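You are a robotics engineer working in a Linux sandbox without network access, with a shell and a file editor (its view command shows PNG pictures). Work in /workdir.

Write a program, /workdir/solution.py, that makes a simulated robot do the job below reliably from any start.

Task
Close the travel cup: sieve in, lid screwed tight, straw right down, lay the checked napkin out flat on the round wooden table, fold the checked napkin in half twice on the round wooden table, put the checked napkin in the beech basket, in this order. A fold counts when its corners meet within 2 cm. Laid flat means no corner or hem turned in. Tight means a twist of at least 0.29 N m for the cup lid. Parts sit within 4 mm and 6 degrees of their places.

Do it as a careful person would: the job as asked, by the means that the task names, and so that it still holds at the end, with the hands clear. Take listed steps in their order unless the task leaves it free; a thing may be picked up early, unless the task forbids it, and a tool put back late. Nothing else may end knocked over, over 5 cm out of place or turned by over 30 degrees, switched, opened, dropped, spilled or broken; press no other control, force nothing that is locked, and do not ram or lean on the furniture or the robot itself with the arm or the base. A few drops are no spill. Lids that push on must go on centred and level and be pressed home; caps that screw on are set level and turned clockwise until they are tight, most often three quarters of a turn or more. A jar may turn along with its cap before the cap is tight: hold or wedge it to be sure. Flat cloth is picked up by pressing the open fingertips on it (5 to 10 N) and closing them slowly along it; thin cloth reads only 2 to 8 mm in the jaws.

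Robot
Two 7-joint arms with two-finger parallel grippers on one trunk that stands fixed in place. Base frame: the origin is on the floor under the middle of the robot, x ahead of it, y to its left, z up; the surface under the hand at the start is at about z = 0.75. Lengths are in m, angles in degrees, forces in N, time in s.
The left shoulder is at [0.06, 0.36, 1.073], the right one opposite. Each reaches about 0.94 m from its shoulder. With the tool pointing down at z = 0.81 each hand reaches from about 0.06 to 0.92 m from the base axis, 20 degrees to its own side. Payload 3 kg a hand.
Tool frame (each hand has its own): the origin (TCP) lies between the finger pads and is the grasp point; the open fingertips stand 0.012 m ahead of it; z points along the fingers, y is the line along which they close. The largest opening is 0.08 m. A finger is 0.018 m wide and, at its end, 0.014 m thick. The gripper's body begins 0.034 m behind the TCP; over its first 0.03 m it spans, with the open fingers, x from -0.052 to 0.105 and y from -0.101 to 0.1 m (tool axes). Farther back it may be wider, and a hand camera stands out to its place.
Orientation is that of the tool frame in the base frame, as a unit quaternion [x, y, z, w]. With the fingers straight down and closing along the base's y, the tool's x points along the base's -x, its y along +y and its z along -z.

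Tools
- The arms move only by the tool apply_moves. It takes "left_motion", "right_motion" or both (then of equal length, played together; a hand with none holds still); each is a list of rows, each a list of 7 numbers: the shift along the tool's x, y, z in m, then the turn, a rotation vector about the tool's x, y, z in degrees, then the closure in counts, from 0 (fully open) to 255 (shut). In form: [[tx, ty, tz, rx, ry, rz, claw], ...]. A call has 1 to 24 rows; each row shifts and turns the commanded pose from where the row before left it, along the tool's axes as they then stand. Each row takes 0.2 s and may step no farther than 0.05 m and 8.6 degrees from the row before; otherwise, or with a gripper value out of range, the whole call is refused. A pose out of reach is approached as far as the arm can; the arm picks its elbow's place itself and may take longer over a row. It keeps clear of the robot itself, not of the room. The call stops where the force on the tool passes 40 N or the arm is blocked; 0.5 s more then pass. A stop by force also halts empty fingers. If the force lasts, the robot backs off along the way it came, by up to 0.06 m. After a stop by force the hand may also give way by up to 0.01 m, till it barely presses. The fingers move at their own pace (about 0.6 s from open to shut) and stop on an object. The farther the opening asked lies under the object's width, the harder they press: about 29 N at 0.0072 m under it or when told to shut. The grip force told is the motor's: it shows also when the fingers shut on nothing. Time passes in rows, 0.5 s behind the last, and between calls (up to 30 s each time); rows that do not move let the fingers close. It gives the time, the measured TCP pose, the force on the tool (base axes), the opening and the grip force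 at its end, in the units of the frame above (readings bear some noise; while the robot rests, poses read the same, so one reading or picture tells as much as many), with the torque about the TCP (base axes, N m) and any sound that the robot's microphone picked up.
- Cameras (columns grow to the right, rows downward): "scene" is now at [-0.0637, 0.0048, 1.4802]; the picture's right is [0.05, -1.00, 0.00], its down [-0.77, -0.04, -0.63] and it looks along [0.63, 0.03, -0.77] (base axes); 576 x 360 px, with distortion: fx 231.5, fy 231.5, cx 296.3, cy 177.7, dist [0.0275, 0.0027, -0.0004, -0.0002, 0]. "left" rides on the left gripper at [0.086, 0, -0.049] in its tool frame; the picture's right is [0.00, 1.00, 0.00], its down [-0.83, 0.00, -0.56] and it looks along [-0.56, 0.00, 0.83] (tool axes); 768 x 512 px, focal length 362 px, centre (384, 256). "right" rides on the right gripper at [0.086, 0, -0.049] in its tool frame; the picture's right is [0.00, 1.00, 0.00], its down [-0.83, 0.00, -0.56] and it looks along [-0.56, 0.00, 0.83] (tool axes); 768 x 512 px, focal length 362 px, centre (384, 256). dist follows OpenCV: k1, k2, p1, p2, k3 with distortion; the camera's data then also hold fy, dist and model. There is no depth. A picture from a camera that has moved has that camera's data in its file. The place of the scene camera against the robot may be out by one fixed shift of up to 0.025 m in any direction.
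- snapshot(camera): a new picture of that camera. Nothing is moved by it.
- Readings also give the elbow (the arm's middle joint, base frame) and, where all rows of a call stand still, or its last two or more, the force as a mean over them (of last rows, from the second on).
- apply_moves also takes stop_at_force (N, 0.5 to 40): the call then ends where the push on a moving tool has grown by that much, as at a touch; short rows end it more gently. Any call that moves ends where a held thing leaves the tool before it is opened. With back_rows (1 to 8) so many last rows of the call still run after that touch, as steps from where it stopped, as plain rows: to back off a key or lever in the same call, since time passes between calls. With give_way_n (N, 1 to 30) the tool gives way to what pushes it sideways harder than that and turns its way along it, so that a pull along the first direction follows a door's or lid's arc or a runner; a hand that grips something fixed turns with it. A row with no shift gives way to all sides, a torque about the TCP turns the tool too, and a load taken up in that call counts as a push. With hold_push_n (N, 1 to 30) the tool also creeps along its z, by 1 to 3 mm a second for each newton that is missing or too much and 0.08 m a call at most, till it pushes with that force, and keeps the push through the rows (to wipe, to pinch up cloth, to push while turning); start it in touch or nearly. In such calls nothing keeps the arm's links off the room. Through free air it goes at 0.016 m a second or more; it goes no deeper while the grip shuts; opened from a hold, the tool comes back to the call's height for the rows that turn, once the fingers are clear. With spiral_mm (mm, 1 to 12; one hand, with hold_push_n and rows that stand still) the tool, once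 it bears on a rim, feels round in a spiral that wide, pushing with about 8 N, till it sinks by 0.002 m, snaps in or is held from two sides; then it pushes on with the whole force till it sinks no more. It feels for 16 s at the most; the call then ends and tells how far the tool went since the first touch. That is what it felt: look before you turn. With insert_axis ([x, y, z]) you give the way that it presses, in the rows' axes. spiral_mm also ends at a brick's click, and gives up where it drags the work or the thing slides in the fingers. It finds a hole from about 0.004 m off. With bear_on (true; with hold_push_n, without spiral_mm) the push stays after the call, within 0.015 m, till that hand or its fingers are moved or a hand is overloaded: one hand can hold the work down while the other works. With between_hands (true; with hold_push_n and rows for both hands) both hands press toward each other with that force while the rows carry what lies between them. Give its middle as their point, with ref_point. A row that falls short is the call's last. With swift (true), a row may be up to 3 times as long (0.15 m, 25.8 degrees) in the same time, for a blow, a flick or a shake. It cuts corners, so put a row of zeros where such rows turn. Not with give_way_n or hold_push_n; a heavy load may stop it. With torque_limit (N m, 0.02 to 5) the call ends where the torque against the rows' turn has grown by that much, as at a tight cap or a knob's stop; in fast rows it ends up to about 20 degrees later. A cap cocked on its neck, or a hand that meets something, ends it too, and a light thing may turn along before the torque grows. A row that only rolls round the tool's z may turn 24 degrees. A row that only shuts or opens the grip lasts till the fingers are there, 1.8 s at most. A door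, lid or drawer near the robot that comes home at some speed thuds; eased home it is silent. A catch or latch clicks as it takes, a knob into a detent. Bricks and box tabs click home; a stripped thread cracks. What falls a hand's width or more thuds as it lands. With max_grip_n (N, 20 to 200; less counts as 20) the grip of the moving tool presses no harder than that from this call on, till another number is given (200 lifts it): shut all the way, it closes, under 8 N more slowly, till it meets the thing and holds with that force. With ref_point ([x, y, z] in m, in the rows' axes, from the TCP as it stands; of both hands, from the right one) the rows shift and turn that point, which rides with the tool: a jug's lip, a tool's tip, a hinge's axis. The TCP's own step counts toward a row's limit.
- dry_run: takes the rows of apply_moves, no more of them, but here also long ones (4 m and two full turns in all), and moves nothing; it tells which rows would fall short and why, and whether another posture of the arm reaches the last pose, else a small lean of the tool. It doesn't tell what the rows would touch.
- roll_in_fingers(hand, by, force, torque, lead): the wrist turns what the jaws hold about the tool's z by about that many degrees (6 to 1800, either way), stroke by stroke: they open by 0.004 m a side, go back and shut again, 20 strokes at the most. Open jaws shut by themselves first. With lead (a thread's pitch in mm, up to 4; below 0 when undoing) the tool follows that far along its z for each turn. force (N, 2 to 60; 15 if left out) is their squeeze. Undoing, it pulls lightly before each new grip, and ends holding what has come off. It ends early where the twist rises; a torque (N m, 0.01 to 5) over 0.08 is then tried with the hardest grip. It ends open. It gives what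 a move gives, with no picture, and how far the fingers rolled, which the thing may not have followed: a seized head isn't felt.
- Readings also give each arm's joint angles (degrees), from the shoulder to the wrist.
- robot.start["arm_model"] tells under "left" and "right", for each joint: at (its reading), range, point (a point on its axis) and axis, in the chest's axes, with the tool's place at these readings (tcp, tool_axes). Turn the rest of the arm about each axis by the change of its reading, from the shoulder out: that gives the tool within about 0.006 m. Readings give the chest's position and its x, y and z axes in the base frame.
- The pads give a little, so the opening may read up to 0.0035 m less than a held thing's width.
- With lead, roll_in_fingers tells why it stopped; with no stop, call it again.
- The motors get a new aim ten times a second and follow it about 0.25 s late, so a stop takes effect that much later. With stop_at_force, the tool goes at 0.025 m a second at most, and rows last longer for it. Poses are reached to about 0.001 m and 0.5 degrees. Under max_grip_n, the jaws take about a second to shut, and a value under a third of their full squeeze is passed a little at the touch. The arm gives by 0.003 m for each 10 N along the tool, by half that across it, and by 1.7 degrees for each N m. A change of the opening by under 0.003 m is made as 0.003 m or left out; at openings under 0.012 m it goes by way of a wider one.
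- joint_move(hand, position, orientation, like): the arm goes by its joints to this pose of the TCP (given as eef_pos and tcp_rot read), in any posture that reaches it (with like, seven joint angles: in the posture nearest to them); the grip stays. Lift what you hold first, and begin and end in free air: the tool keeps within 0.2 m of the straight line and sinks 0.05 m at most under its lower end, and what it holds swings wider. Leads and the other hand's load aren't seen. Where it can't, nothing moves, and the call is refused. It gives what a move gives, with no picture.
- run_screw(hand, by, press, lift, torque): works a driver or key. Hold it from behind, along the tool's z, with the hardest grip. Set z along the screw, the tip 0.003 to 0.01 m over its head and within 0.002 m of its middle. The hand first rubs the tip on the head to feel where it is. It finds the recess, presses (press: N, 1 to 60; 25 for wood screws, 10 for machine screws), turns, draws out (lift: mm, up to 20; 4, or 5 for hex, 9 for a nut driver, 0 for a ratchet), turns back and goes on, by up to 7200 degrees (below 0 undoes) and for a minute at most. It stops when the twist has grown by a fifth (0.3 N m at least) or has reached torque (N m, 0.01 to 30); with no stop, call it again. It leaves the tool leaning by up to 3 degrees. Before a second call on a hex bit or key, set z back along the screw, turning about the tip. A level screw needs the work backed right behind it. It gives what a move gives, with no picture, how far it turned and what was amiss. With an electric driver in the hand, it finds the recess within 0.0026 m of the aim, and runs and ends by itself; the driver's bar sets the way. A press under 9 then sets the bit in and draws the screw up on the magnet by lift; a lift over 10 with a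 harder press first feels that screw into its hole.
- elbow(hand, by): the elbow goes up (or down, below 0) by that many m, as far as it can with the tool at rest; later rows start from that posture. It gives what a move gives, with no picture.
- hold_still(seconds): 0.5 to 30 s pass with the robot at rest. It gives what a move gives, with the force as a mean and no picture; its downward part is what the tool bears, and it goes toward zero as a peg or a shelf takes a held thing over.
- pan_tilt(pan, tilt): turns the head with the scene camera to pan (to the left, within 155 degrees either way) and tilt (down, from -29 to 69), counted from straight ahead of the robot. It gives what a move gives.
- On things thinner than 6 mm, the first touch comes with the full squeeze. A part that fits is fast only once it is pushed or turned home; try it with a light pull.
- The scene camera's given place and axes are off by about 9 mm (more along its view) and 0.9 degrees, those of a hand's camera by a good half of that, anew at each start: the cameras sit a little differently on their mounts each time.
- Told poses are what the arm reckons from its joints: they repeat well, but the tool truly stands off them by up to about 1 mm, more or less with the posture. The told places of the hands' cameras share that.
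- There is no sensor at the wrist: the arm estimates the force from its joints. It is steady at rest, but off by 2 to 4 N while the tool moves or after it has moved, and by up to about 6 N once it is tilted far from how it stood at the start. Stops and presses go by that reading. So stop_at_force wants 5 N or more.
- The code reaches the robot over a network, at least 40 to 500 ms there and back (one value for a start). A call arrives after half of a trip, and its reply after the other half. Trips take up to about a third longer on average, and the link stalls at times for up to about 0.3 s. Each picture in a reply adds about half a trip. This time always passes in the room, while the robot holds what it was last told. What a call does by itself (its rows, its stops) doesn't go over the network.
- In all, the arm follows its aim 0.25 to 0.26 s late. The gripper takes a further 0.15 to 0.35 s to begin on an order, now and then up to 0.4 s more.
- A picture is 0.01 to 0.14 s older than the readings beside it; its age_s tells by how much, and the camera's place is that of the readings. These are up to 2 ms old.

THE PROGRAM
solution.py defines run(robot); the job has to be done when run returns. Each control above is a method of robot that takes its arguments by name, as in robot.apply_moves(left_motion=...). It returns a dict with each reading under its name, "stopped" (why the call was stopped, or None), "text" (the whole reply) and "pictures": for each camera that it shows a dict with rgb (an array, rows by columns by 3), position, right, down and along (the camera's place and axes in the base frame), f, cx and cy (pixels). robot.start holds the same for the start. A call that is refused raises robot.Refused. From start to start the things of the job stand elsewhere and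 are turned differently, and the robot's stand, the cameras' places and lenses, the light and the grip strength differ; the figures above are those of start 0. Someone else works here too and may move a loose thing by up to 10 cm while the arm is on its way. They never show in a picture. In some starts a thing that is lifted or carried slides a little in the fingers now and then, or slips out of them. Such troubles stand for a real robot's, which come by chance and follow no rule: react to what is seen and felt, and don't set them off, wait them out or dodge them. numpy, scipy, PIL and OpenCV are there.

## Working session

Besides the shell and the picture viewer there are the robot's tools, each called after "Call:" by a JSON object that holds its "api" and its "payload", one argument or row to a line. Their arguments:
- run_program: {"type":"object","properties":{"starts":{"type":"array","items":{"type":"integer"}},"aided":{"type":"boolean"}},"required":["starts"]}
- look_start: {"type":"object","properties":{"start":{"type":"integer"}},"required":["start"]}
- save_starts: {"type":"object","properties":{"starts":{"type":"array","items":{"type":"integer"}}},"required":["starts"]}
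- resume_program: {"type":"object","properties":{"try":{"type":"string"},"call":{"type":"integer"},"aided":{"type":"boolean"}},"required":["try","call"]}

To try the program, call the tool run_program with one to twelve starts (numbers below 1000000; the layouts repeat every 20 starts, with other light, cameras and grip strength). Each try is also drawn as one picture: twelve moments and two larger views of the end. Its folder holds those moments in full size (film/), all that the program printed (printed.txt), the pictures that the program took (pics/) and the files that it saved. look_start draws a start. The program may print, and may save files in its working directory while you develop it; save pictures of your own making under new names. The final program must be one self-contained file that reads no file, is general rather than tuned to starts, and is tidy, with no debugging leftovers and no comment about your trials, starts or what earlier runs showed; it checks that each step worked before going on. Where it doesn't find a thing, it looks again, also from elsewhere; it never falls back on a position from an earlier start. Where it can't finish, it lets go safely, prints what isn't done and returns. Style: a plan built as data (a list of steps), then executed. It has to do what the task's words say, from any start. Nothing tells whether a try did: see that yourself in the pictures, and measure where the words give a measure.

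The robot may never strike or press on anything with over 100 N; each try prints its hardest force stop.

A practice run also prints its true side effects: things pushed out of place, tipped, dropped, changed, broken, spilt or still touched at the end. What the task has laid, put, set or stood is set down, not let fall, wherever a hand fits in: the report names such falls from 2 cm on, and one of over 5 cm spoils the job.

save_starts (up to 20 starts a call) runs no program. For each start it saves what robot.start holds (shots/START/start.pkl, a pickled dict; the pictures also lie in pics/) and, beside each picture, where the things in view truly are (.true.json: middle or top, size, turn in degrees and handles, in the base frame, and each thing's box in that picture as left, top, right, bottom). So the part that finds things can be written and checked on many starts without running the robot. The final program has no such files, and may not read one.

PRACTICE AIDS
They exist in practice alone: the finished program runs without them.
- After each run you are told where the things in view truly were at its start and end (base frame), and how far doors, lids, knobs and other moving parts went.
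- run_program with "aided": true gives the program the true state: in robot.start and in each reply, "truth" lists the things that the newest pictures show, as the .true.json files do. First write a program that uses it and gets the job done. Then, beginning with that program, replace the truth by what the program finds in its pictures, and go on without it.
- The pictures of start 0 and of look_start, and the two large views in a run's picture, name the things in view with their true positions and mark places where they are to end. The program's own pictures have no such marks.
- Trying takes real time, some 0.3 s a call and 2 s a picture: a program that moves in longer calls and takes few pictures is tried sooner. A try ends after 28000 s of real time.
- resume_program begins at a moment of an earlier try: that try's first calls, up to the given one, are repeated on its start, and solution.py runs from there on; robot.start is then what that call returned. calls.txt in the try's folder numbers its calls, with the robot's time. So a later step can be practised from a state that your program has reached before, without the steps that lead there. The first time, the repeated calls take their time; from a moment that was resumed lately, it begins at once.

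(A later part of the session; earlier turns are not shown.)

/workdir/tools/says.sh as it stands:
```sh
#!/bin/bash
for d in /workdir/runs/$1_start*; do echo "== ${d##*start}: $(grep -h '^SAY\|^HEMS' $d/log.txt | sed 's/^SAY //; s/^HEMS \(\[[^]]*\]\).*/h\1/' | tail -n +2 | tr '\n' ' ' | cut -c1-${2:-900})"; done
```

```bash
cd /workdir; tools/says.sh 037 | cut -c1-220 | head -150
```

```text
== 0: undone 0 t 54 FLAT 0.98 [552,-369] F1 [[-8,3],[19,1]] F2 45 [-6,-8,0],[6,19,7],[-36,3,2] 0.77 [625,-411] IN 28 [2,-10,17],[22,2,17],[0,-10,19] 0.781 [716,-735] IN 26 [-6,-4,2],[13,9,6],[-9,-5,4] 0.775 [726,-744] un
== 1: undone 0 t 57 FLAT 0.99 [561,-370] F1 [[-6,-6],[-7,-8]] F2 30 [6,-2,0],[-9,-1,11],[-18,1,17] 0.772 [652,-416] IN 36 [25,-17,7],[19,-22,22],[14,-21,26] 0.782 [707,-721] IN 39 [30,-24,1],[26,-28,9],[23,-28,12] 0.77 [
== 10: undone 0 t 54 FLAT 0.96 [557,-368] F1 [[-7,-8],[-4,-8]] Could not fold the napkin twice: the cloth is not in the jaws undone 2 t 235 
== 14: undone 0 t 67 FLAT 0.96 [557,-368] F1 [[-7,-7],[-1,-8]] F2 17 [6,-5,1],[12,-7,6],[4,0,17] 0.768 [594,-407] IN 39 [22,-14,0],[26,-10,9],[31,-11,21] 0.782 [700,-721] IN 38 [24,-14,1],[29,-17,7],[32,-20,7] 0.773 [699
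== 15: undone 0 t 63 FLAT 0.97 [542,-368] F1 [[-3,-7],[-5,-10]] F2 26 [4,-1,1],[-17,-6,3],[-21,5,3] 0.773 [549,-363] IN 28 [9,-7,7],[-16,-19,4],[1,-18,4] 0.776 [716,-724] IN 35 [17,-15,1],[-17,-22,3],[6,-28,1] 0.774 [713
== 2: undone 0 t 55 FLAT 0.97 [555,-369] F1 [[-7,-7],[-4,-8]] F2 40 [6,-5,0],[-6,-6,12],[-31,-3,15] 0.774 [619,-409] IN 43 [18,-21,3],[8,-33,12],[-15,-13,29] 0.784 [707,-721] IN 36 [17,-22,1],[9,-32,9],[-7,-22,27] 0.782 
== 3: undone 0 t 64 FLAT 0.95 [546,-367] F1 [[-5,-5],[-5,-7]] F2 7 [4,-5,0],[2,-6,1],[-2,-3,2] 0.763 [606,-422] IN 34 [6,-15,0],[-12,0,4],[-11,-29,13] 0.782 [722,-715] IN 35 [5,-19,0],[-19,-3,4],[-6,-34,0] 0.776 [723,-71
== 4: Could not find the things: it does not look right undone 0 t 130 FLAT 0.97 [557,-370] F1 [[-6,-6],[-3,-8]] Could not fold the napkin twice: the left hand fell short of its place undone 2 t 356 
== 5: undone 0 t 54 FLAT 0.97 [544,-369] F1 [[-6,-7],[-5,-9]] F2 64 [7,-4,0],[-21,17,19],[-50,15,21] 0.781 [542,-364] CHECK SAYS NO IN 48 [13,-7,0],[0,-16,9],[-22,-32,21] 0.788 [697,-706] IN 57 [23,-10,0],[3,-24,12],[-26
== 6: undone 0 t 58 FLAT 0.97 [555,-369] F1 [[-6,-8],[-6,-9]] F2 75 [4,-8,0],[1,-6,8],[-69,5,12] 0.769 [614,-437] CHECK SAYS NO IN 68 [15,-12,8],[-24,-4,35],[-49,-10,31] 0.79 [721,-720] IN 70 [20,-19,1],[-34,-9,32],[-45,
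== 8: undone 0 t 64 FLAT 0.97 [556,-369] F1 [[-7,-6],[-5,-8]] F2 15 [5,-6,0],[6,-7,1],[0,3,10] 0.765 [597,-401] IN 34 [13,-9,5],[17,-18,5],[5,-20,27] 0.782 [713,-720] IN 35 [20,-15,1],[24,-25,1],[21,-25,8] 0.773 [708,-71
== 9: undone 0 t 63 FLAT 0.98 [552,-368] F1 [[-7,-5],[-4,-9]] F2 68 [5,-5,0],[-50,-7,8],[-59,-2,24] 0.775 [605,-399] CHECK SAYS NO IN 71 [12,-8,6],[-42,-16,23],[-56,-17,25] 0.783 [725,-724] IN 80 [19,-9,0],[-40,-17,21],[
```

```bash
cd /workdir; cat src/h_cloth.py
```

```text
# ---------------------------------------------------------------- the napkin's steps

TOUCH = TABLE + 0.016
HELD = TABLE + 0.028
HALF = NAPKIN / 2
BASKET_FLOOR = TABLE + 0.005


def square_outline(long, wide):
    corners = rectangle(long, wide, 0.001)
    return np.vstack([corners[::8], hull(corners, corners[:, :2], 40)[0]])


def best_choice(cost, bounds):
    return differential_evolution(cost, bounds, popsize=8, maxiter=40, tol=0, atol=3e-5, polish=False, seed=0).x


def side_by_side(middle, z, azimuth, half, pitch=0.0, splay=0.0, **more):
    """Waypoints for both hands, abreast of each other and with their cameras outward.

    `pitch` leans the fingers forward; `splay` leans the wrists apart, the right one 3 degrees less than the left.
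    """
    forward, left = unit(azimuth), unit(azimuth + 90)
    leans = {"left": -splay * left, "right": max(splay - 3, 0) * left}
    return {hand: dict(to=at(middle + SIDE[hand] * half * left, z), azimuth=azimuth + 90 * SIDE[hand],
                       lean=pitch * forward + leans[hand], **more) for hand in HANDS}


def by_hand(*stages):
    """Turn stages that give each hand a waypoint into a list of waypoints for each hand."""
    return {hand: [stage[hand] for stage in stages] for hand in stages[0]}


class NapkinWork:
    """Flattens, folds and stows the napkin.

    The work is done in a lane: the free square of the table that lies nearest to the robot.
    """

    CORNER_INSET, CORNER_SPAN = 0.013, 0.04
    PINCH_INSET, PINCH_SPAN, PINCH_PUSH = 0.011, 0.06, 12
    END_INSET, END_SPAN, END_PUSH, END_TILT = 0.015, 0.078, 22, 1.5
    FLAP, CARRY = 0.065, 0.055
    STACK_SPAN, STACK_PUSH, STACK_TILT = 0.075, 22, 3.5
    STANCES = [(-0.05, -0.046, 8), (-0.05, -0.01, 6, 4), (-0.05, 0.03, 3.5, 5), (-0.05, 0.03, 3.5), (-0.05, 0.03, 0),
               (-0.05, 0.03, -5, 2), (0, 0.03, -8, 5), (0, 0.03, -8), (0, 0.03, 0, 2), (0, 0.03, 6, 2), (0, 0.055, 3, 4),
               (0, 0.055, 3), (0, 0.055, 0), (0, 0.055, -2), (0, 0.055, -2, 4)]
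    DRAW_PUSH, DRAW_TILTS = 7, (1, 2, 0.3, 1.5)

    def __init__(self, arms, scene):
        self.arms, self.scene = arms, scene
        self.centre, self.azimuth, self.seen, self.white = None, 0.0, None, {}
        self.fold_azimuth, self.loose_corner, self.floor, self.elbow = 0.0, None, TABLE, ELBOW_UP

    # -- looking

    def lane(self, along, across=0.0, z=TABLE):
        return at(self.centre + along * unit(self.azimuth) + across * unit(self.azimuth + 90), z)

    def choose_lane(self):
        square, near = square_outline(NAPKIN, NAPKIN), self.scene.napkin_place

        def cost(choice):
            gap = self.scene.free(placed(square, np.r_[choice[:2], 0, 0, 0, choice[2]])).min()
            return -min(gap, 0.012) + 0.02 * length(choice[:2]) + 1e-4 * abs(choice[2])

        choice = best_choice(cost, [(near[0] - 0.15, near[0] + 0.15), (near[1] - 0.2, near[1] + 0.2), (-20, 20)])
        self.centre, self.azimuth = at(choice, TABLE), choice[2]

    def napkin_in(self, view, height=0.001):
        others, colour = (self.scene.bodies().values(), pale) if self.floor == TABLE else ((), unwooden)
        return Napkin(view, self.scene.napkin_place, others, self.floor + height, colour)

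    def look(self, target=None, distance=0.42, height=0.001):
        """Look down on the whole napkin with the right hand, from elsewhere if the first view misses some of it."""
        target = self.lane(0) if target is None else at(target, TABLE)
        self.keep_left_clear()
        self.set_elbow(ELBOW_UP)
        self.seen = None
        for farther in (0.0, 0.05, 0.12):
            sight = looking_at(target, distance + farther, self.azimuth + 180, 24, 10)
            view = self.scene.view_from("right", dict(sight, jaws=OPEN))
            for name in ("tray", "basket", "lid"):
                self.scene.watch(view, name)
            try:
                self.seen = self.napkin_in(view, height)
            except Failed:
                continue
            target = self.scene.napkin_place = self.seen.middle
            if self.seen.whole:
                break
        if self.seen is None:
            raise Failed("the napkin is not to be seen")
        return self.seen

    def keep_left_clear(self):
        rest = self.lane(-0.15, 0.41, 1.0)
        if self.arms.place("left")[1] < rest[1] - 0.02:
            self.scene.travel("left", dict(to=rest, azimuth=90, lean=LEVEL, jaws=OPEN))

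    def set_elbow(self, elbow):
        if elbow != self.elbow:
            self.scene.travel("right", dict(to=(0.47, -0.46, 1.0), azimuth=270, lean=LEVEL, jaws=OPEN))
            self.arms.swing("right", elbow)
            self.elbow = elbow

    # -- handling

    def land(self, spots, push=8):
        """Set the fingertips down on their spots."""
        for hand, spot in spots.items():
            self.scene.travel(hand, dict(spot, z=TABLE + 0.085))
        self.arms.move({hand: [dict(z=spot["to"][2] + 0.02), dict(z=spot["to"][2], rows=2)]
                        for hand, spot in spots.items()})
        self.arms.press({hand: [dict(rows=4)] for hand in spots}, push)

    def slide(self, spot, azimuth, jaws, *way):
        """Draw the cloth over the table under the right hand's fingertips."""
        self.land({"right": dict(to=at(spot, TOUCH), azimuth=azimuth, lean=LEVEL, jaws=jaws)})
        self.arms.press({"right": [*way, dict(rows=1)]}, 8.5, step=0.012, turn=4)
        self.arms.go("right", dict(z=TABLE + 0.07))

    def take_up(self, spots, closing, push):
        """Land, close the jaws along the cloth and lift it a little; `closing` gives a hand's next waypoints."""
        arms = self.arms
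        self.land(spots)
        for _ in range(4):
            if not arms.feel({hand: closing(hand) for hand in spots}, hold_push_n=push, max_grip_n=20):
                break
        arms.each(spots, dict(z=HELD, lean=LEVEL), dict(rows=2), max_grip_n=200)
        self.check_grip(spots)

    def check_grip(self, hands=HANDS):
        if not all(0.0008 < self.arms.width(hand) < 0.007 for hand in hands):
            raise Failed("the cloth is not in the jaws")

    def scoop(self, hems, inward, span, push=12, tilt=2, z=TOUCH, sides=SIDE):
        """Take hems: one finger pins the cloth while the other comes from the bare table and gathers it."""
        def closing(hand):
            left = max(self.arms.width(hand) - 0.013, 0)
            gather = dict(jaws=0.013 if left else 0, by=left / 2 * inward, rows=1 + int(left / 0.0045))
            return [gather, dict(jaws=0, by=0.004 * inward * (self.arms.width(hand) > 0.005)), dict(rows=2)]

        spots = {}
        for hand, hem in hems.items():
            spot = reaching(hand, at(hem + (span / 2 - 0.003) * inward, z), heading(inward) + 90 * sides[hand],
                            np.cross(inward, UP), 0.004)
            spots[hand] = dict(spot, lean=spot["lean"] + tilt * inward, jaws=span)
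        self.take_up(spots, closing, push)

    def draw_top(self, hem, tilt):
        """Pin the lower layers at a hem with one finger and draw the top layer up to it with the other."""
        way, obstacles = min(hem.short - 0.004, 0.04), self.scene.obstacles()
        place = at(hem.place - (hem.short + 0.019) / 2 * hem.outward, self.floor + TOUCH - TABLE + 0.001)
        spots = [reaching("right", place, heading(hem.outward) + turn, np.cross(hem.outward, UP), 0.004)
                 for turn in (-90, 90)]
        spots = [dict(spot, lean=spot["lean"] - tilt * hem.outward, jaws=hem.short + 0.014) for spot in spots]
        spot = max(spots, key=lambda spot: min(clearance(obstacles, spot), 0.006)
                   - 1e-5 * abs(wrap(spot["azimuth"] - MID_AZIMUTH["right"])))
        if clearance(obstacles, spot) > 0.003:
            self.land({"right": spot}, self.DRAW_PUSH)
            draw = dict(jaws=spot["jaws"] - way, by=way / 2 * hem.outward, rows=1 + int(way / 0.003))
            self.arms.feel({"right": [draw, dict(rows=2)]}, hold_push_n=self.DRAW_PUSH, max_grip_n=20)
            self.arms.go("right", dict(by=0.05 * UP))

    def even_out(self, hems):
        """Draw the top layer out wherever it ends short; `hems` looks how the layers meet."""
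        for tilt in self.DRAW_TILTS:
            hem = max(hems(), key=lambda hem: hem.short)
            if hem.short < 0.010:
                break
            self.draw_top(hem, tilt)

    def is_even(self, hems):
        shorts = np.maximum([hem.short for hem in hems()], 0)
        return length(shorts.reshape(-1, 2)).max() < 0.017

    def between_hands(self):
        """The middle between the hands, the direction square to their line, and half their spacing."""
        left, right = map(self.arms.place, HANDS)
        return (left + right) / 2, heading(left - right) - 90, length(left - right) / 2

    def carrying(self, keys, step, hinged=False):
        """Waypoints for both hands through keys of (middle, height, azimuth, half spacing), leaning as reach asks."""
        keys = np.array([np.r_[middle[:2], rest] for middle, *rest in keys])
        ways = {hand: [] for hand in HANDS}
        for before, after in zip(keys, keys[1:]):
            count = 1 + int((length((after - before)[:3]) + 0.003 * abs(after - before)[3]) / step)
            for key in np.linspace(before, after, count + 1)[1:]:
                for hand, pose in side_by_side(at(key), *key[2:]).items():
                    ways[hand].append(reaching(hand, pose["to"], pose["azimuth"], unit(key[3]) if hinged else None))
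        return ways

    def carry(self, *keys, step=0.025, hinged=False):
        self.arms.move(self.carrying(keys, step, hinged), step=1.5 * step)
        self.check_grip()

    def lift_off(self):
        self.arms.move({hand: [dict(by=0.05 * UP), dict(by=0.09 * UP + 0.04 * unit(self.azimuth + 135 * SIDE[hand]))]
                        for hand in HANDS})

    # -- laying it out flat

    def open_corner(self, napkin, hand, partner=None):
        """The open corner that suits a hand best; with a partner, one that shares a hem with it."""
        corners = [corner for corner in napkin.corners() if corner.doubt < 0.45
                   and (partner is None or (corner.white_hems - partner.white_hems) % 2)]
        if not corners:
            raise Failed("no corner of the napkin lies open")
        return min(corners, key=lambda corner: length(corner.tip - self.lane(-HALF, SIDE[hand] * HALF)) + corner.doubt / 3)

    def draw_out(self, napkin):
        """Draw a corner out of the heap, to where the left hand can take it."""
        corner, toward = self.open_corner(napkin, "left"), unit(self.azimuth + 105)
        spot = corner.tip + 0.028 * unit(corner.inward)
        least = 0.11 if napkin.area < 0.6 * NAPKIN ** 2 else 0.0
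        way = next((way for way in np.arange(least, 0.3, 0.005) if spare_reach(
            "left", dict(to=spot + way * toward + 0.01 * UP, azimuth=60, lean=LEVEL)) > 0.012), least)
        if way:
            self.slide(spot, corner.inward - 90, 0.012, dict(by=way * toward))
        return bool(way)

    def take_corner(self, hand, corner):
        inward = corner.inward + 45 * SIDE[hand]
        self.scoop({hand: corner.tip + self.CORNER_INSET * unit(inward - 90 * SIDE[hand])}, unit(inward), self.CORNER_SPAN)

    def drape(self):
        """Lift the held hem till the napkin hangs free, then lay it down from its far hem toward the robot."""
        arms, azimuth, half = self.arms, self.azimuth, HALF - self.CORNER_INSET
        middle, start, now = self.between_hands()
        top = (self.lane(-0.06), TABLE + 0.37, azimuth)
        self.carry((middle, HELD, start, now), (middle, TABLE + 0.05, start, min(now, half - 0.012)),
                   (self.lane(-0.07), TABLE + 0.17, azimuth, half - 0.012), (*top, half - 0.012), step=0.03)
        arms.feel(self.carrying([(*top, half - 0.012), (*top, half + 0.002)], 0.025), stop_at_force=5)
        half, far = self.between_hands()[2] - 0.002, 0.17
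        while spare_reach("left", reaching("left", self.lane(far, half, TABLE + 0.31), 90)) < 0.003:
            far -= 0.005
        curve = [(self.lane(far - back), TABLE + height, azimuth, half) for back, height in (
            (0, 0.335), (0.003, 0.30), (0.135, 0.195), (0.24, 0.095), (0.298, 0.05), (0.313, 0.035))]
        self.carry((*top, half), curve[0], step=0.03)
        arms.each(HANDS, dict(rows=3))
        self.carry(*curve)
        arms.each(HANDS, dict(jaws=0.06, by=-0.025 * unit(azimuth), rows=5), dict(rows=1), dict(z=TABLE + 0.06), step=0.01)
        self.lift_off()

    def flatten(self):
        self.choose_lane()
        napkin = self.look()
        if self.draw_out(napkin):
            napkin = self.look()
        first = self.open_corner(napkin, "left")
        near = self.open_corner(napkin, "right", first).tip
        self.scene.travel("right", dict(to=self.lane(-0.02, -0.2, 1.0), azimuth=self.azimuth + 230))
        self.take_corner("left", first)
        view = self.scene.view_from("right", looking_at(at(near, TABLE), 0.30, self.azimuth + 230, 20, 8))
        self.take_corner("right", self.open_corner(self.napkin_in(view), "right", first))
        self.drape()
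        far_left, far_right = self.look().quad(self.azimuth)[:2]
        far, forward = (far_left + far_right) / 2, unit(self.azimuth)
        pull = self.lane(HALF) - far
        pull += max(0.02 - pull @ forward, 0) * forward
        skew = wrap(heading(far_left - far_right) - 90 - self.azimuth)
        self.slide(far - 0.03 * forward, self.azimuth + 180, OPEN, dict(by=at(pull), turn=-skew, rows=2))

    def is_flat(self):
        napkin = self.look()
        tips = np.array([corner.tip for corner in napkin.corners() if corner.doubt < 0.6]).reshape(-1, 3)
        quad = napkin.quad(self.azimuth)
        sharp = all(length(tips - corner).min(initial=1) < 0.015 for corner in quad)
        return sharp and napkin.checks >= 98 and length(quad - np.roll(quad, 1, 0)).min() > NAPKIN - 0.015

    # -- the first fold

    def midline_spots(self, napkin):
        """Where the hands pinch the two ends of the line that halves the napkin."""
        far_left, far_right, near_right, near_left = napkin.quad(self.azimuth)
        left, back = normed(far_left + near_left - far_right - near_right), normed(near_left - far_left)
        self.white = {"far": napkin.has_white_hem(-back), "left": napkin.has_white_hem(left)}
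        ends = {}
        for hand, far, near in (("left", far_left, near_left), ("right", far_right, near_right)):
            outward, along = SIDE[hand] * left, normed(near - far)
            end = napkin.edge((far + near) / 2 - 0.04 * outward, outward)
            ends[hand] = end + napkin.seam(end, along, -outward, self.white["far"]) * along
        left = normed(ends["left"] - ends["right"])
        return {hand: dict(to=at(end - self.PINCH_INSET * SIDE[hand] * left, TOUCH + 0.001),
                           azimuth=heading(SIDE[hand] * left), lean=LEVEL, jaws=self.PINCH_SPAN)
                for hand, end in ends.items()}
< truncated lines 289-310 >
...(HALF, NAPKIN), np.r_[end + 0.055 * unit(azimuth), 0, 0, azimuth])
        gap = min(self.margin(stages, obstacles), self.scene.free(strip, 0.015).min())
        return (-min(gap, 0.008) + 0.01 * (abs(along) + abs(across))
                + 1e-4 * (abs(skew) + 0.5 * pitches.max() - 2 * min(pitches.min() + 8, 0)))

    def fold_once(self):
        """Lift the napkin by its midline, so that both halves hang alike, and lay it down toward the robot."""
        arms, forward, obstacles = self.arms, unit(self.azimuth), self.scene.obstacles()
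        spots = self.midline_spots(self.seen)
        back = max(np.arange(0, 0.1, 0.005), key=lambda back: min(0.003, self.margin(
            [{hand: dict(spot, to=spot["to"] - back * forward) for hand, spot in spots.items()}], obstacles)) - back / 15)
        if back:
            spot = self.seen.quad(self.azimuth)[2:].mean(0) + 0.03 * forward
            while min(spare_reach("right", dict(to=at(spot - back * forward, TOUCH), azimuth=180, lean=LEVEL)),
                      self.scene.free(spot - back * forward)) < 0.005:
                spot += 0.005 * forward
            self.slide(spot, self.azimuth + 180, OPEN, dict(by=-back * forward, rows=2))
            spots = self.midline_spots(self.look())
        curve = self.tent_curve(*best_choice(lambda choice: self.tent_cost(*choice, obstacles),
                                             [(-0.03, 0.06), (-0.03, 0.03), (-12, 12)]))
        self.take_up(dict(reversed(spots.items())), lambda hand: [dict(jaws=0), dict(rows=2)], self.PINCH_PUSH)
        middle, start, half = self.between_hands()
        curve, half = [(*key, half - 0.0005) for key in curve], half - 0.0005
        forward = unit(curve[0][2])
        self.carry((middle, HELD, start, half), (middle, curve[0][1], start, half), curve[0], step=0.02, hinged=True)
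        arms.each(HANDS, dict(rows=3))
        self.carry(*curve, step=0.015, hinged=True)
        arms.each(HANDS, dict(jaws=0.03, by=-0.013 * forward - 0.001 * UP, rows=3),
                  dict(by=-self.PINCH_SPAN / 3 * forward + 0.003 * UP, rows=2), dict(z=TABLE + 0.05), step=0.012)
        self.lift_off()

    def is_folded_once(self):
        napkin = self.look(self.lane(-0.06), 0.34, 0.002)
        far, right, _, left = length((quad := napkin.quad(self.azimuth)) - np.roll(quad, -1, 0))
        return far < NAPKIN + 0.022 and max(left, right) < HALF + 0.022 and napkin.checks >= 45

    def strip_hems(self):
        napkin = self.look(self.lane(-0.06), 0.34, 0.002)
        far_left, far_right = napkin.quad(self.azimuth)[:2]
        left, white = heading(far_left - far_right), self.white
        return (napkin.hems(far_left, (left + 90, left + 180), (white["far"], white["left"]))
                + napkin.hems(far_right, (left + 90, left), (white["far"], not white["left"])))

    # -- the second fold

    def fold_stages(self, near, azimuth, drag):
        """The hands' waypoints that matter when the strip's end at `near` is scooped, drawn back and carried over."""
        forward, half = unit(azimuth), HALF / 2 + 0.005 - self.END_INSET
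        goal = near + (NAPKIN - drag - self.FLAP) * forward
        stages = [(near + 0.036 * forward, TOUCH, 0, 0, OPEN), (near + (self.FLAP - drag) * forward, HELD, -6, 6, 0),
                  (near + (self.FLAP - drag + self.CARRY) * forward, HELD + self.CARRY, 0, 6, 0),
                  (goal - self.CARRY * forward, TOUCH + self.CARRY, 0, 6, 0), (goal - 0.05 * forward, TOUCH, 8, 3, 0),
                  (goal + 0.015 * forward, TOUCH, -8, 3, 0.03), (goal + 0.04 * forward, TOUCH, 0, 3, 0.06)]
        return [side_by_side(place, z, azimuth, half, pitch, splay, jaws=jaws) for place, z, pitch, splay, jaws in stages]

    def fold_cost(self, middle, azimuth, drag, obstacles):
        forward = unit(azimuth)
        strip = placed(square_outline(NAPKIN + 0.01, HALF + 0.005), np.r_[middle, 0, 0, azimuth])
        packet = placed(square_outline(HALF + 0.01, HALF + 0.01), np.r_[middle + (HALF / 2 - drag) * forward, 0, 0, azimuth])
        gap = min(self.scene.free(np.vstack([strip, packet])).min(),
                  self.margin(self.fold_stages(middle - HALF * forward, azimuth, drag), obstacles))
        return -min(gap, 0.008) + 0.025 * drag - 0.018 * middle[0] + 1e-4 * abs(azimuth - self.azimuth)

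    def glide(self, outline, start, goal, grip_turn, overhang=0.02):
        """Slide the folded cloth past the things about; `start` and `goal` each give its middle and its azimuth."""
        way, turn = [], goal[1] - start[1]
        for share in np.linspace(0, 1, 10)[1:]:
            straight = start[0] + share * (goal[0] - start[0])
            places = grid(straight, 0.06 * (share < 1), 0.004).reshape(-1, 3)
            turned = placed(outline, [0, 0, 0, 0, 0, start[1] + share * turn])
            gaps = self.scene.free(places[:, None] + turned, overhang).min(1)
            worth = np.minimum(gaps, 0.012) - 0.1 * length(places - straight)
            way.append(dict(to=places[worth.argmax(), :2], turn=turn / 9))
        self.slide(start[0], start[1] + grip_turn, OPEN, *way)

    def turn_strip(self, napkin):
        """Turn the strip end on to the robot and slide it to where both hands can fold it."""
        obstacles = self.scene.obstacles()
        obstacles = obstacles[length((obstacles - self.centre)[:, :2]) < 0.35]
        along, across, skew, _ = best_choice(
            lambda c: self.fold_cost(self.lane(c[0], c[1]), self.azimuth + c[2], c[3], obstacles),
            [(-0.04, 0.12), (-0.09, 0.09), (-12, 12), (0, 0.2)])
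        quad, self.fold_azimuth = napkin.quad(self.azimuth), self.azimuth + skew
        start = (quad.mean(0), heading(quad[0] + quad[3] - quad[1] - quad[2]))
        self.glide(square_outline(NAPKIN + 0.01, HALF + 0.005), start, (self.lane(along, across), self.fold_azimuth), 270)

    def fold_twice(self):
        """Take the strip's near end by both corners and lay it on the far end."""
        arms = self.arms
        self.turn_strip(self.seen)
        napkin = self.look()
        far_left, far_right, near_right, near_left = quad = napkin.quad(self.fold_azimuth)
        azimuth = self.fold_azimuth = heading(far_left + far_right - near_left - near_right)
        forward, left, obstacles = unit(azimuth), unit(azimuth + 90), self.scene.obstacles()
        drag = min(np.arange(0, 0.2, 0.004), key=lambda drag: self.fold_cost(quad.mean(0), azimuth, drag, obstacles))
        hems, far = {}, {}
        for hand, near_corner, far_corner in (("right", near_right, far_right), ("left", near_left, far_left)):
            outward = SIDE[hand] * left
            side = napkin.edge(near_corner + 0.04 * (forward - outward), outward, 0.035)
            hems[hand] = napkin.edge(side - self.END_INSET * outward, -forward)
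            far[hand] = far_corner - drag * forward
        self.set_elbow(ELBOW_OUT)
        self.scoop(hems, forward, self.END_SPAN, self.END_PUSH, self.END_TILT, TOUCH + 0.001)
        middle, start, half = self.between_hands()
        middle, half = middle - drag * forward, half - 0.0005

        def goal():
            """The middle between the hands, and their azimuth, that lay the held corners on the far ones."""
            middle = (far["left"] + far["right"]) / 2 - self.FLAP * forward
            wanted = (far["right"] - middle) @ left + self.END_INSET + half
            return middle + wanted * left, azimuth + np.clip(wrap(heading(far["left"] - far["right"]) - 90 - azimuth), -6, 6)

        place, end = goal()
        arms.move(by_hand(side_by_side(middle + 0.7 * drag * forward, HELD, start, half, 0, 5),
                          side_by_side(middle, HELD, start, half, -6, 6),
                          side_by_side(middle + 0.01 * forward, HELD + 0.007, start, half, -6, 6),
                          side_by_side(middle + self.CARRY * forward, HELD + self.CARRY, start, half, 0, 6),
                          side_by_side(place - self.CARRY * forward, TOUCH + self.CARRY, end, half, 0, 6),
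                          side_by_side(place - 0.028 * forward, TOUCH + 0.03, end, half, 4, 4),
                          {hand: dict(rows=2) for hand in HANDS}), step=0.015)
        self.check_grip()
        for hand in HANDS:
            tip = self.napkin_in(self.scene.view(hand), 0.003).tip(far[hand], unit(azimuth + 45 * SIDE[hand]))
            far[hand] = far[hand] if tip is None else tip
        place, end = goal()
        self.lay_flap(place, end, half)
        self.loose_corner = far["right"]

    def lay_flap(self, place, azimuth, half):
        """Pin the held end down, let go of it, and spread the gathered hem out."""
        arms, forward = self.arms, unit(azimuth)

        def hands(along, z, pitch, **more):
            return side_by_side(place + along * forward, z, azimuth, half, pitch, 3, **more)

        arms.move(by_hand(hands(-0.001, TOUCH + 0.005, 4), hands(0, TOUCH + 0.003, 4, rows=2)), step=0.015)
        arms.press({hand: [dict(rows=4)] for hand in HANDS}, 6)
        arms.press({hand: [dict(jaws=0.06, by=0.029 * forward + 0.001 * UP, rows=6), dict(rows=2)] for hand in HANDS}, 6)
        arms.move(by_hand(hands(0.028, TOUCH + 0.009, 4, rows=2, jaws=0.06), hands(0.02, TOUCH + 0.06, 4)), step=0.015)
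        self.spread(hands(0, TOUCH + 0.003, 0), forward)
        self.lift_off()

    def spread(self, spots, forward):
        """Walk the fingers over a rolled hem: one pins the cloth while the other sweeps on just above it.

        A stance gives how far ahead of their spot the two fingers are, and their lean toward `forward`.
        """
        arms = self.arms

        def stance(spot, behind, ahead, pitch, rows=1):
            slope, jaws = np.sin(np.radians(pitch)), ahead - behind
            shift = (behind + jaws / 2 - 0.012 * slope) * forward + (jaws / 2 + 0.01) * abs(slope) * UP
            return dict(spot, to=spot["to"] + shift, lean=spot["lean"] + pitch * forward, jaws=jaws, rows=rows)

        first = {hand: stance(spot, *self.STANCES[0]) for hand, spot in spots.items()}
        arms.move({hand: [dict(pose, z=TOUCH + 0.06), dict(pose, z=pose["to"][2] + 0.015), dict(pose, rows=2)]
                   for hand, pose in first.items()}, step=0.025)
        arms.press({hand: [dict(rows=4)] for hand in spots}, 7)
        spots = {hand: dict(spot, to=spot["to"] + (arms.aim[hand][2] - first[hand]["to"][2]) * UP)
                 for hand, spot in spots.items()}
        arms.press({hand: [stance(spot, *key) for key in self.STANCES[1:]] for hand, spot in spots.items()}, 7)
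        arms.each(spots, dict(by=0.01 * UP), dict(z=TOUCH + 0.06))

    def packet(self):
        """Look straight down on the corner at which the napkin's own four corners lie; returns the packet's quad."""
        napkin = self.look(self.loose_corner + 0.035 * unit(self.fold_azimuth + 135), 0.32, 0.005)
        quad = napkin.quad(self.fold_azimuth)
        self.loose_corner, self.fold_azimuth = quad[1], heading(quad[3] - quad[1]) - 135
        return quad

    def packet_hems(self):
        tip, white = self.packet()[1], (not self.white["left"], not self.white["far"])
        return self.seen.hems(tip, (self.fold_azimuth + 180, self.fold_azimuth + 90), white)

    def is_folded_twice(self):
        quad = self.packet()
        return length(quad - np.roll(quad, 1, 0)).max() < HALF + 0.035 and self.seen.checks >= 22

    # -- into the basket

    def stow(self):
        """Take the packet by its four corners together and lay it along a diagonal of the basket."""
        arms, scene = self.arms, self.scene
        self.find_basket()
        quad = self.packet()
        inward = normed(quad[3] - quad[1])
        tip = quad[1] + ((self.seen.outline - quad[1]) @ inward).min() * inward
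        side = min((1, -1), key=lambda side: abs(wrap(heading(inward) + 90 * side - 270)))
        self.scoop({"right": tip}, inward, self.STACK_SPAN, self.STACK_PUSH, self.STACK_TILT, TOUCH + 0.002, {"right": side})
        azimuth = self.lay_in_basket(heading(inward), side, self.STACK_SPAN, 0.06)
        self.smooth(azimuth, side)

    def find_basket(self):
        scene = self.scene
        sight = looking_at(scene.place("basket"), 0.36, self.azimuth + 180, 24, 10)
        if not scene.refind([scene.view_from("right", sight)], "basket"):
            raise Failed("the basket is not to be seen")

    def lay_in_basket(self, inward, side, flap, opening):
        arms, basket, hang = self.arms, self.scene.place("basket"), HALF * np.sqrt(2) - flap + 0.004
        top, near = TOUCH + hang, flap - 0.135 + 0.017 * (flap < 0.05)

        def laying(azimuth):
            return [reaching("right", at(basket + along * unit(azimuth), z), azimuth + 90 * side) for along, z in (
                (0.125, top + 0.055), (0.125, top), (near + 0.025, TABLE + 0.055), (near, TABLE + 0.035))]

        azimuth = min(self.scene.poses["basket"][5] + np.arange(45, 360, 90),
                      key=lambda azimuth: abs(wrap(azimuth - inward)) + 15 * length(laying(azimuth)[-1]["lean"]))
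        arms.go("right", dict(by=0.5 * hang * unit(inward), z=top + 0.05, lean=LEVEL), dict(rows=3), step=0.02)
        way = laying(azimuth)
        arms.go("right", way[0], dict(rows=4), *way[1:], step=0.015, turn=5)
        self.check_grip(["right"])
        arms.go("right", dict(jaws=opening, by=-(opening / 2 - 0.003) * unit(azimuth), rows=6), dict(rows=2),
                dict(z=TABLE + 0.1))
        self.floor, self.scene.napkin_place = BASKET_FLOOR, basket
        self.loose_corner, self.fold_azimuth = basket - 0.11 * unit(azimuth), azimuth - 135
        return azimuth

    def smooth(self, azimuth, side):
        """Pin the packet near its middle and stroke it out toward its loose corners."""
        inward = unit(azimuth)
        spot = reaching("right", at(self.scene.place("basket") - 0.035 * inward, TOUCH + 0.009), azimuth + 90 * side,
                        np.cross(inward, UP), 0.004)
        self.land({"right": dict(spot, jaws=0.004, lean=spot["lean"] - 8 * inward)}, 6)
        stroke = dict(jaws=OPEN, by=0.001 * UP - 0.038 * inward, lean=spot["lean"] - 3 * inward, rows=10)
        self.arms.feel({"right": [stroke, dict(rows=2)]}, hold_push_n=6)
        self.arms.go("right", dict(by=0.06 * UP, rows=3))

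    def is_stowed(self):
        if not self.is_folded_twice():
            return False
        pose = self.scene.poses["basket"]
        inside = (self.seen.outline - pose[:3]) @ np.stack([unit(pose[5]), unit(pose[5] + 90)], 1)
        return np.abs(inside).max() < 0.114

    def let_go(self):
        """Set down whatever cloth the hands hold, open them and raise them."""
        arms = self.arms
        for hand in HANDS:
            if 0.0008 < arms.width(hand) < 0.02 and arms.aim[hand][2] > HELD + 0.03:
                arms.feel({hand: [dict(z=HELD + 0.03)]}, stop_at_force=10)
        arms.feel({hand: [dict(jaws=0.05), dict(rows=3), dict(z=max(arms.aim[hand][2], 0.88))] for hand in HANDS})
```

```bash
cd /workdir; sed -n 286,312p src/h_cloth.py; cat tmp/x36.py; cat tmp/crop1.py; cat tools/pics.py
```

```text
        return {hand: dict(to=at(end - self.PINCH_INSET * SIDE[hand] * left, TOUCH + 0.001),
                           azimuth=heading(SIDE[hand] * left), lean=LEVEL, jaws=self.PINCH_SPAN)
                for hand, end in ends.items()}

    def margin(self, stages, obstacles):
        """The least room, in reach and from the things about, that the hands have at these waypoints."""
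        return min(min(spare_reach(hand, pose), clearance(obstacles, pose))
                   for stage in stages for hand, pose in stage.items())

    def tent_curve(self, along, across, skew):
        """The keys by which the napkin, hanging from its midline, is laid down that far from the usual place."""
        azimuth, hang = self.azimuth + skew, HALF - self.PINCH_SPAN / 2 + 0.012
        end = self.lane(along - hang - 0.01, across)
        sweep = [(hang + 0.04, hang + 0.045), (hang + 0.04, hang + 0.015)]
        slope = [(height + 0.016, height) for height in np.linspace(hang - 0.012, 0.045, 6)]
        return [(end + ahead * unit(azimuth), TABLE + height, azimuth)
                for ahead, height in [*sweep, *slope, (0.01, 0.03), (0, 0.022)]]

    def tent_cost(self, along, across, skew, obstacles):
        curve = self.tent_curve(along, across, skew)
        end, _, azimuth = curve[-1]
        stages = [{hand: dict(reaching(hand, pose["to"], pose["azimuth"], unit(azimuth)), jaws=0)
                   for hand, pose in side_by_side(*key, HALF - self.PINCH_INSET).items()} for key in curve]
        pitches = np.array([pose["lean"] @ unit(azimuth) for stage in stages for pose in stage.values()])
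        strip = placed(square_outline(HALF, NAPKIN), np.r_[end + 0.055 * unit(azimuth), 0, 0, azimuth])
        gap = min(self.margin(stages, obstacles), self.scene.free(strip, 0.015).min())
        return (-min(gap, 0.008) + 0.01 * (abs(along) + abs(across))

# end push, tilt; one-hand spread; stack push, tilt
V={0:(22,1.5,0,22,3.5),2:(28,1.5,0,22,2.5),3:(22,1,1,28,3.5),6:(22,2.2,0,22,4.5),8:(28,1,1,22,3.5),14:(22,1.5,0,28,2.5),
   1:(22,1.5,1,22,3.5),4:(28,2.2,0,22,2.5),5:(22,1.5,0,22,3.5),9:(22,2.2,1,28,3.5),10:(28,1.5,0,22,3.5),15:(22,1,0,22,4.5)}
def virtual(scene):
    ob=scene.obstacles
    def obstacles(*but):
        keep=dict(scene.poses); real=ob(*but)
        if 'cup' not in keep: return real
        for nm,z in(('sieve',.889),('lid',.893),('straw',.948)): scene.poses[nm]=np.r_[at(scene.place('cup'),z),0,0,0]
        both=np.vstack([ob(*but),real[real[:,2]>.9]]); scene.poses.update(keep); return both
    scene.obstacles=obstacles; scene.watch=lambda *a:None
def tweak(plan,spy,arms,scene,cup,n,sid):
    n.END_PUSH,n.END_TILT,one,n.STACK_PUSH,n.STACK_TILT=V[sid]; virtual(scene)
    def both():
        for h in HANDS: scene.view(h)
    carry,spread_,smooth,grip=n.carry,n.spread,n.smooth,n.check_grip
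    def tent(*keys,**k):
        if k.get('step')==.015 and k.get('hinged'): both(); carry(*keys[:3],**k); both(); carry(*keys[2:],**k)
        else: carry(*keys,**k)
    def sp(spots,forward):
        both()
        if not one: spread_(spots,forward); both(); return
        n.lift_off(); n.keep_left_clear()
        for h in HANDS: spread_({'right':dict(spots['right'],to=spots[h]['to'],lean=LEVEL)},forward) if not arms.go('right',dict(z=TOUCH+.07)) else 0; scene.view('right')
        n.lift_off=lambda:arms.go('right',dict(by=.1*UP))
    def sm(az,side):
        n.packet(); report(spy,'basket'); smooth(az,side)
    def cg(hands=HANDS):
        if not all(.0008<arms.width(h)<.016 for h in hands): raise Failed('the cloth is not in the jaws')
        if n.loose_corner is not None: scene.view('right')
    n.carry,n.spread,n.smooth,n.check_grip=tent,sp,sm,cg
    return plan
def run(robot): practise(robot,tweak,skip=SKIP)
SKIP=('sieve','lid','straw','even')
import sys; sys.path.insert(0,'/workdir/tools')
from snaps import snaps
import cv2,numpy as np,json
def crop(s,half=110,scale=2.6):
    im=cv2.imread(s['file']); J=json.load(open(s['file'][:-3]+'json')); x=next(x for x in s['truth'] if 'napkin' in x['name'])
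    P=np.array(x['own_corners']); c=(P.mean(0)+np.array(x['centre']))/2
    def px(p):
        d=p-np.array(J['position']); return np.array([d@J['right'],d@J['down']])/(d@J['along'])*J['f']+[J['cx'],J['cy']]
    m=px(c); M=np.array([[scale,0,scale*(half-m[0])],[0,scale,scale*(half-m[1])]])
    o=cv2.warpAffine(im,M,(int(2*half*scale),)*2,flags=cv2.INTER_CUBIC)
    for n,p in zip('ABCD',P):
        q=M@np.r_[px(p),1]; cv2.circle(o,tuple(int(v) for v in q),3,(0,0,255),-1); cv2.putText(o,n,(int(q[0])+4,int(q[1])+14),0,.5,(255,0,0),2)
    cv2.putText(o,s['file'].split('/')[-3][4:]+' '+str(s['call']),(4,16),0,.55,(0,255,255),2)
    return o
if __name__=='__main__':
    run,cols=sys.argv[1],int(sys.argv[2]); T=[]
    for a in sys.argv[3:]:
        k,c=a.split(':'); S=snaps(f'/workdir/runs/{run}_start{k}')
        for x in c.split(','):
            if x.isdigit(): T+=[crop(s) for s in S if s['call']==int(x)]
            else:
                t,_,i=x.partition('@'); m=[s for s in S if t in s['tag']]
                T+=[crop(s) for s in (m if not i else [m[int(i)]] if -len(m)<=int(i)<len(m) else [])]
    while len(T)%cols: T.append(np.zeros_like(T[0]))
    cv2.imwrite('/workdir/tmp/m.png',np.vstack([np.hstack(T[i:i+cols]) for i in range(0,len(T),cols)]))
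import sys,subprocess; sys.path.insert(0,'/workdir/tools')
from snaps import snaps
# pics.py RUN cols scale start:call,call ...
run,cols,scale=sys.argv[1:4]; fs=[]
for a in sys.argv[4:]:
    k,c=a.split(':'); S=snaps(f'/workdir/runs/{run}_start{k}')
    for x in c.split(','):
        if x.isdigit(): fs+=[s['file'] for s in S if s['call']==int(x)]
        else:
            t,_,i=x.partition('@'); m=[s['file'] for s in S if t in s['tag']]
            fs+=m if not i else [m[int(i)]] if -len(m)<=int(i)<len(m) else []
subprocess.run(['python3','/workdir/tools/montage.py','/workdir/tmp/m.png',cols,scale]+fs)
```

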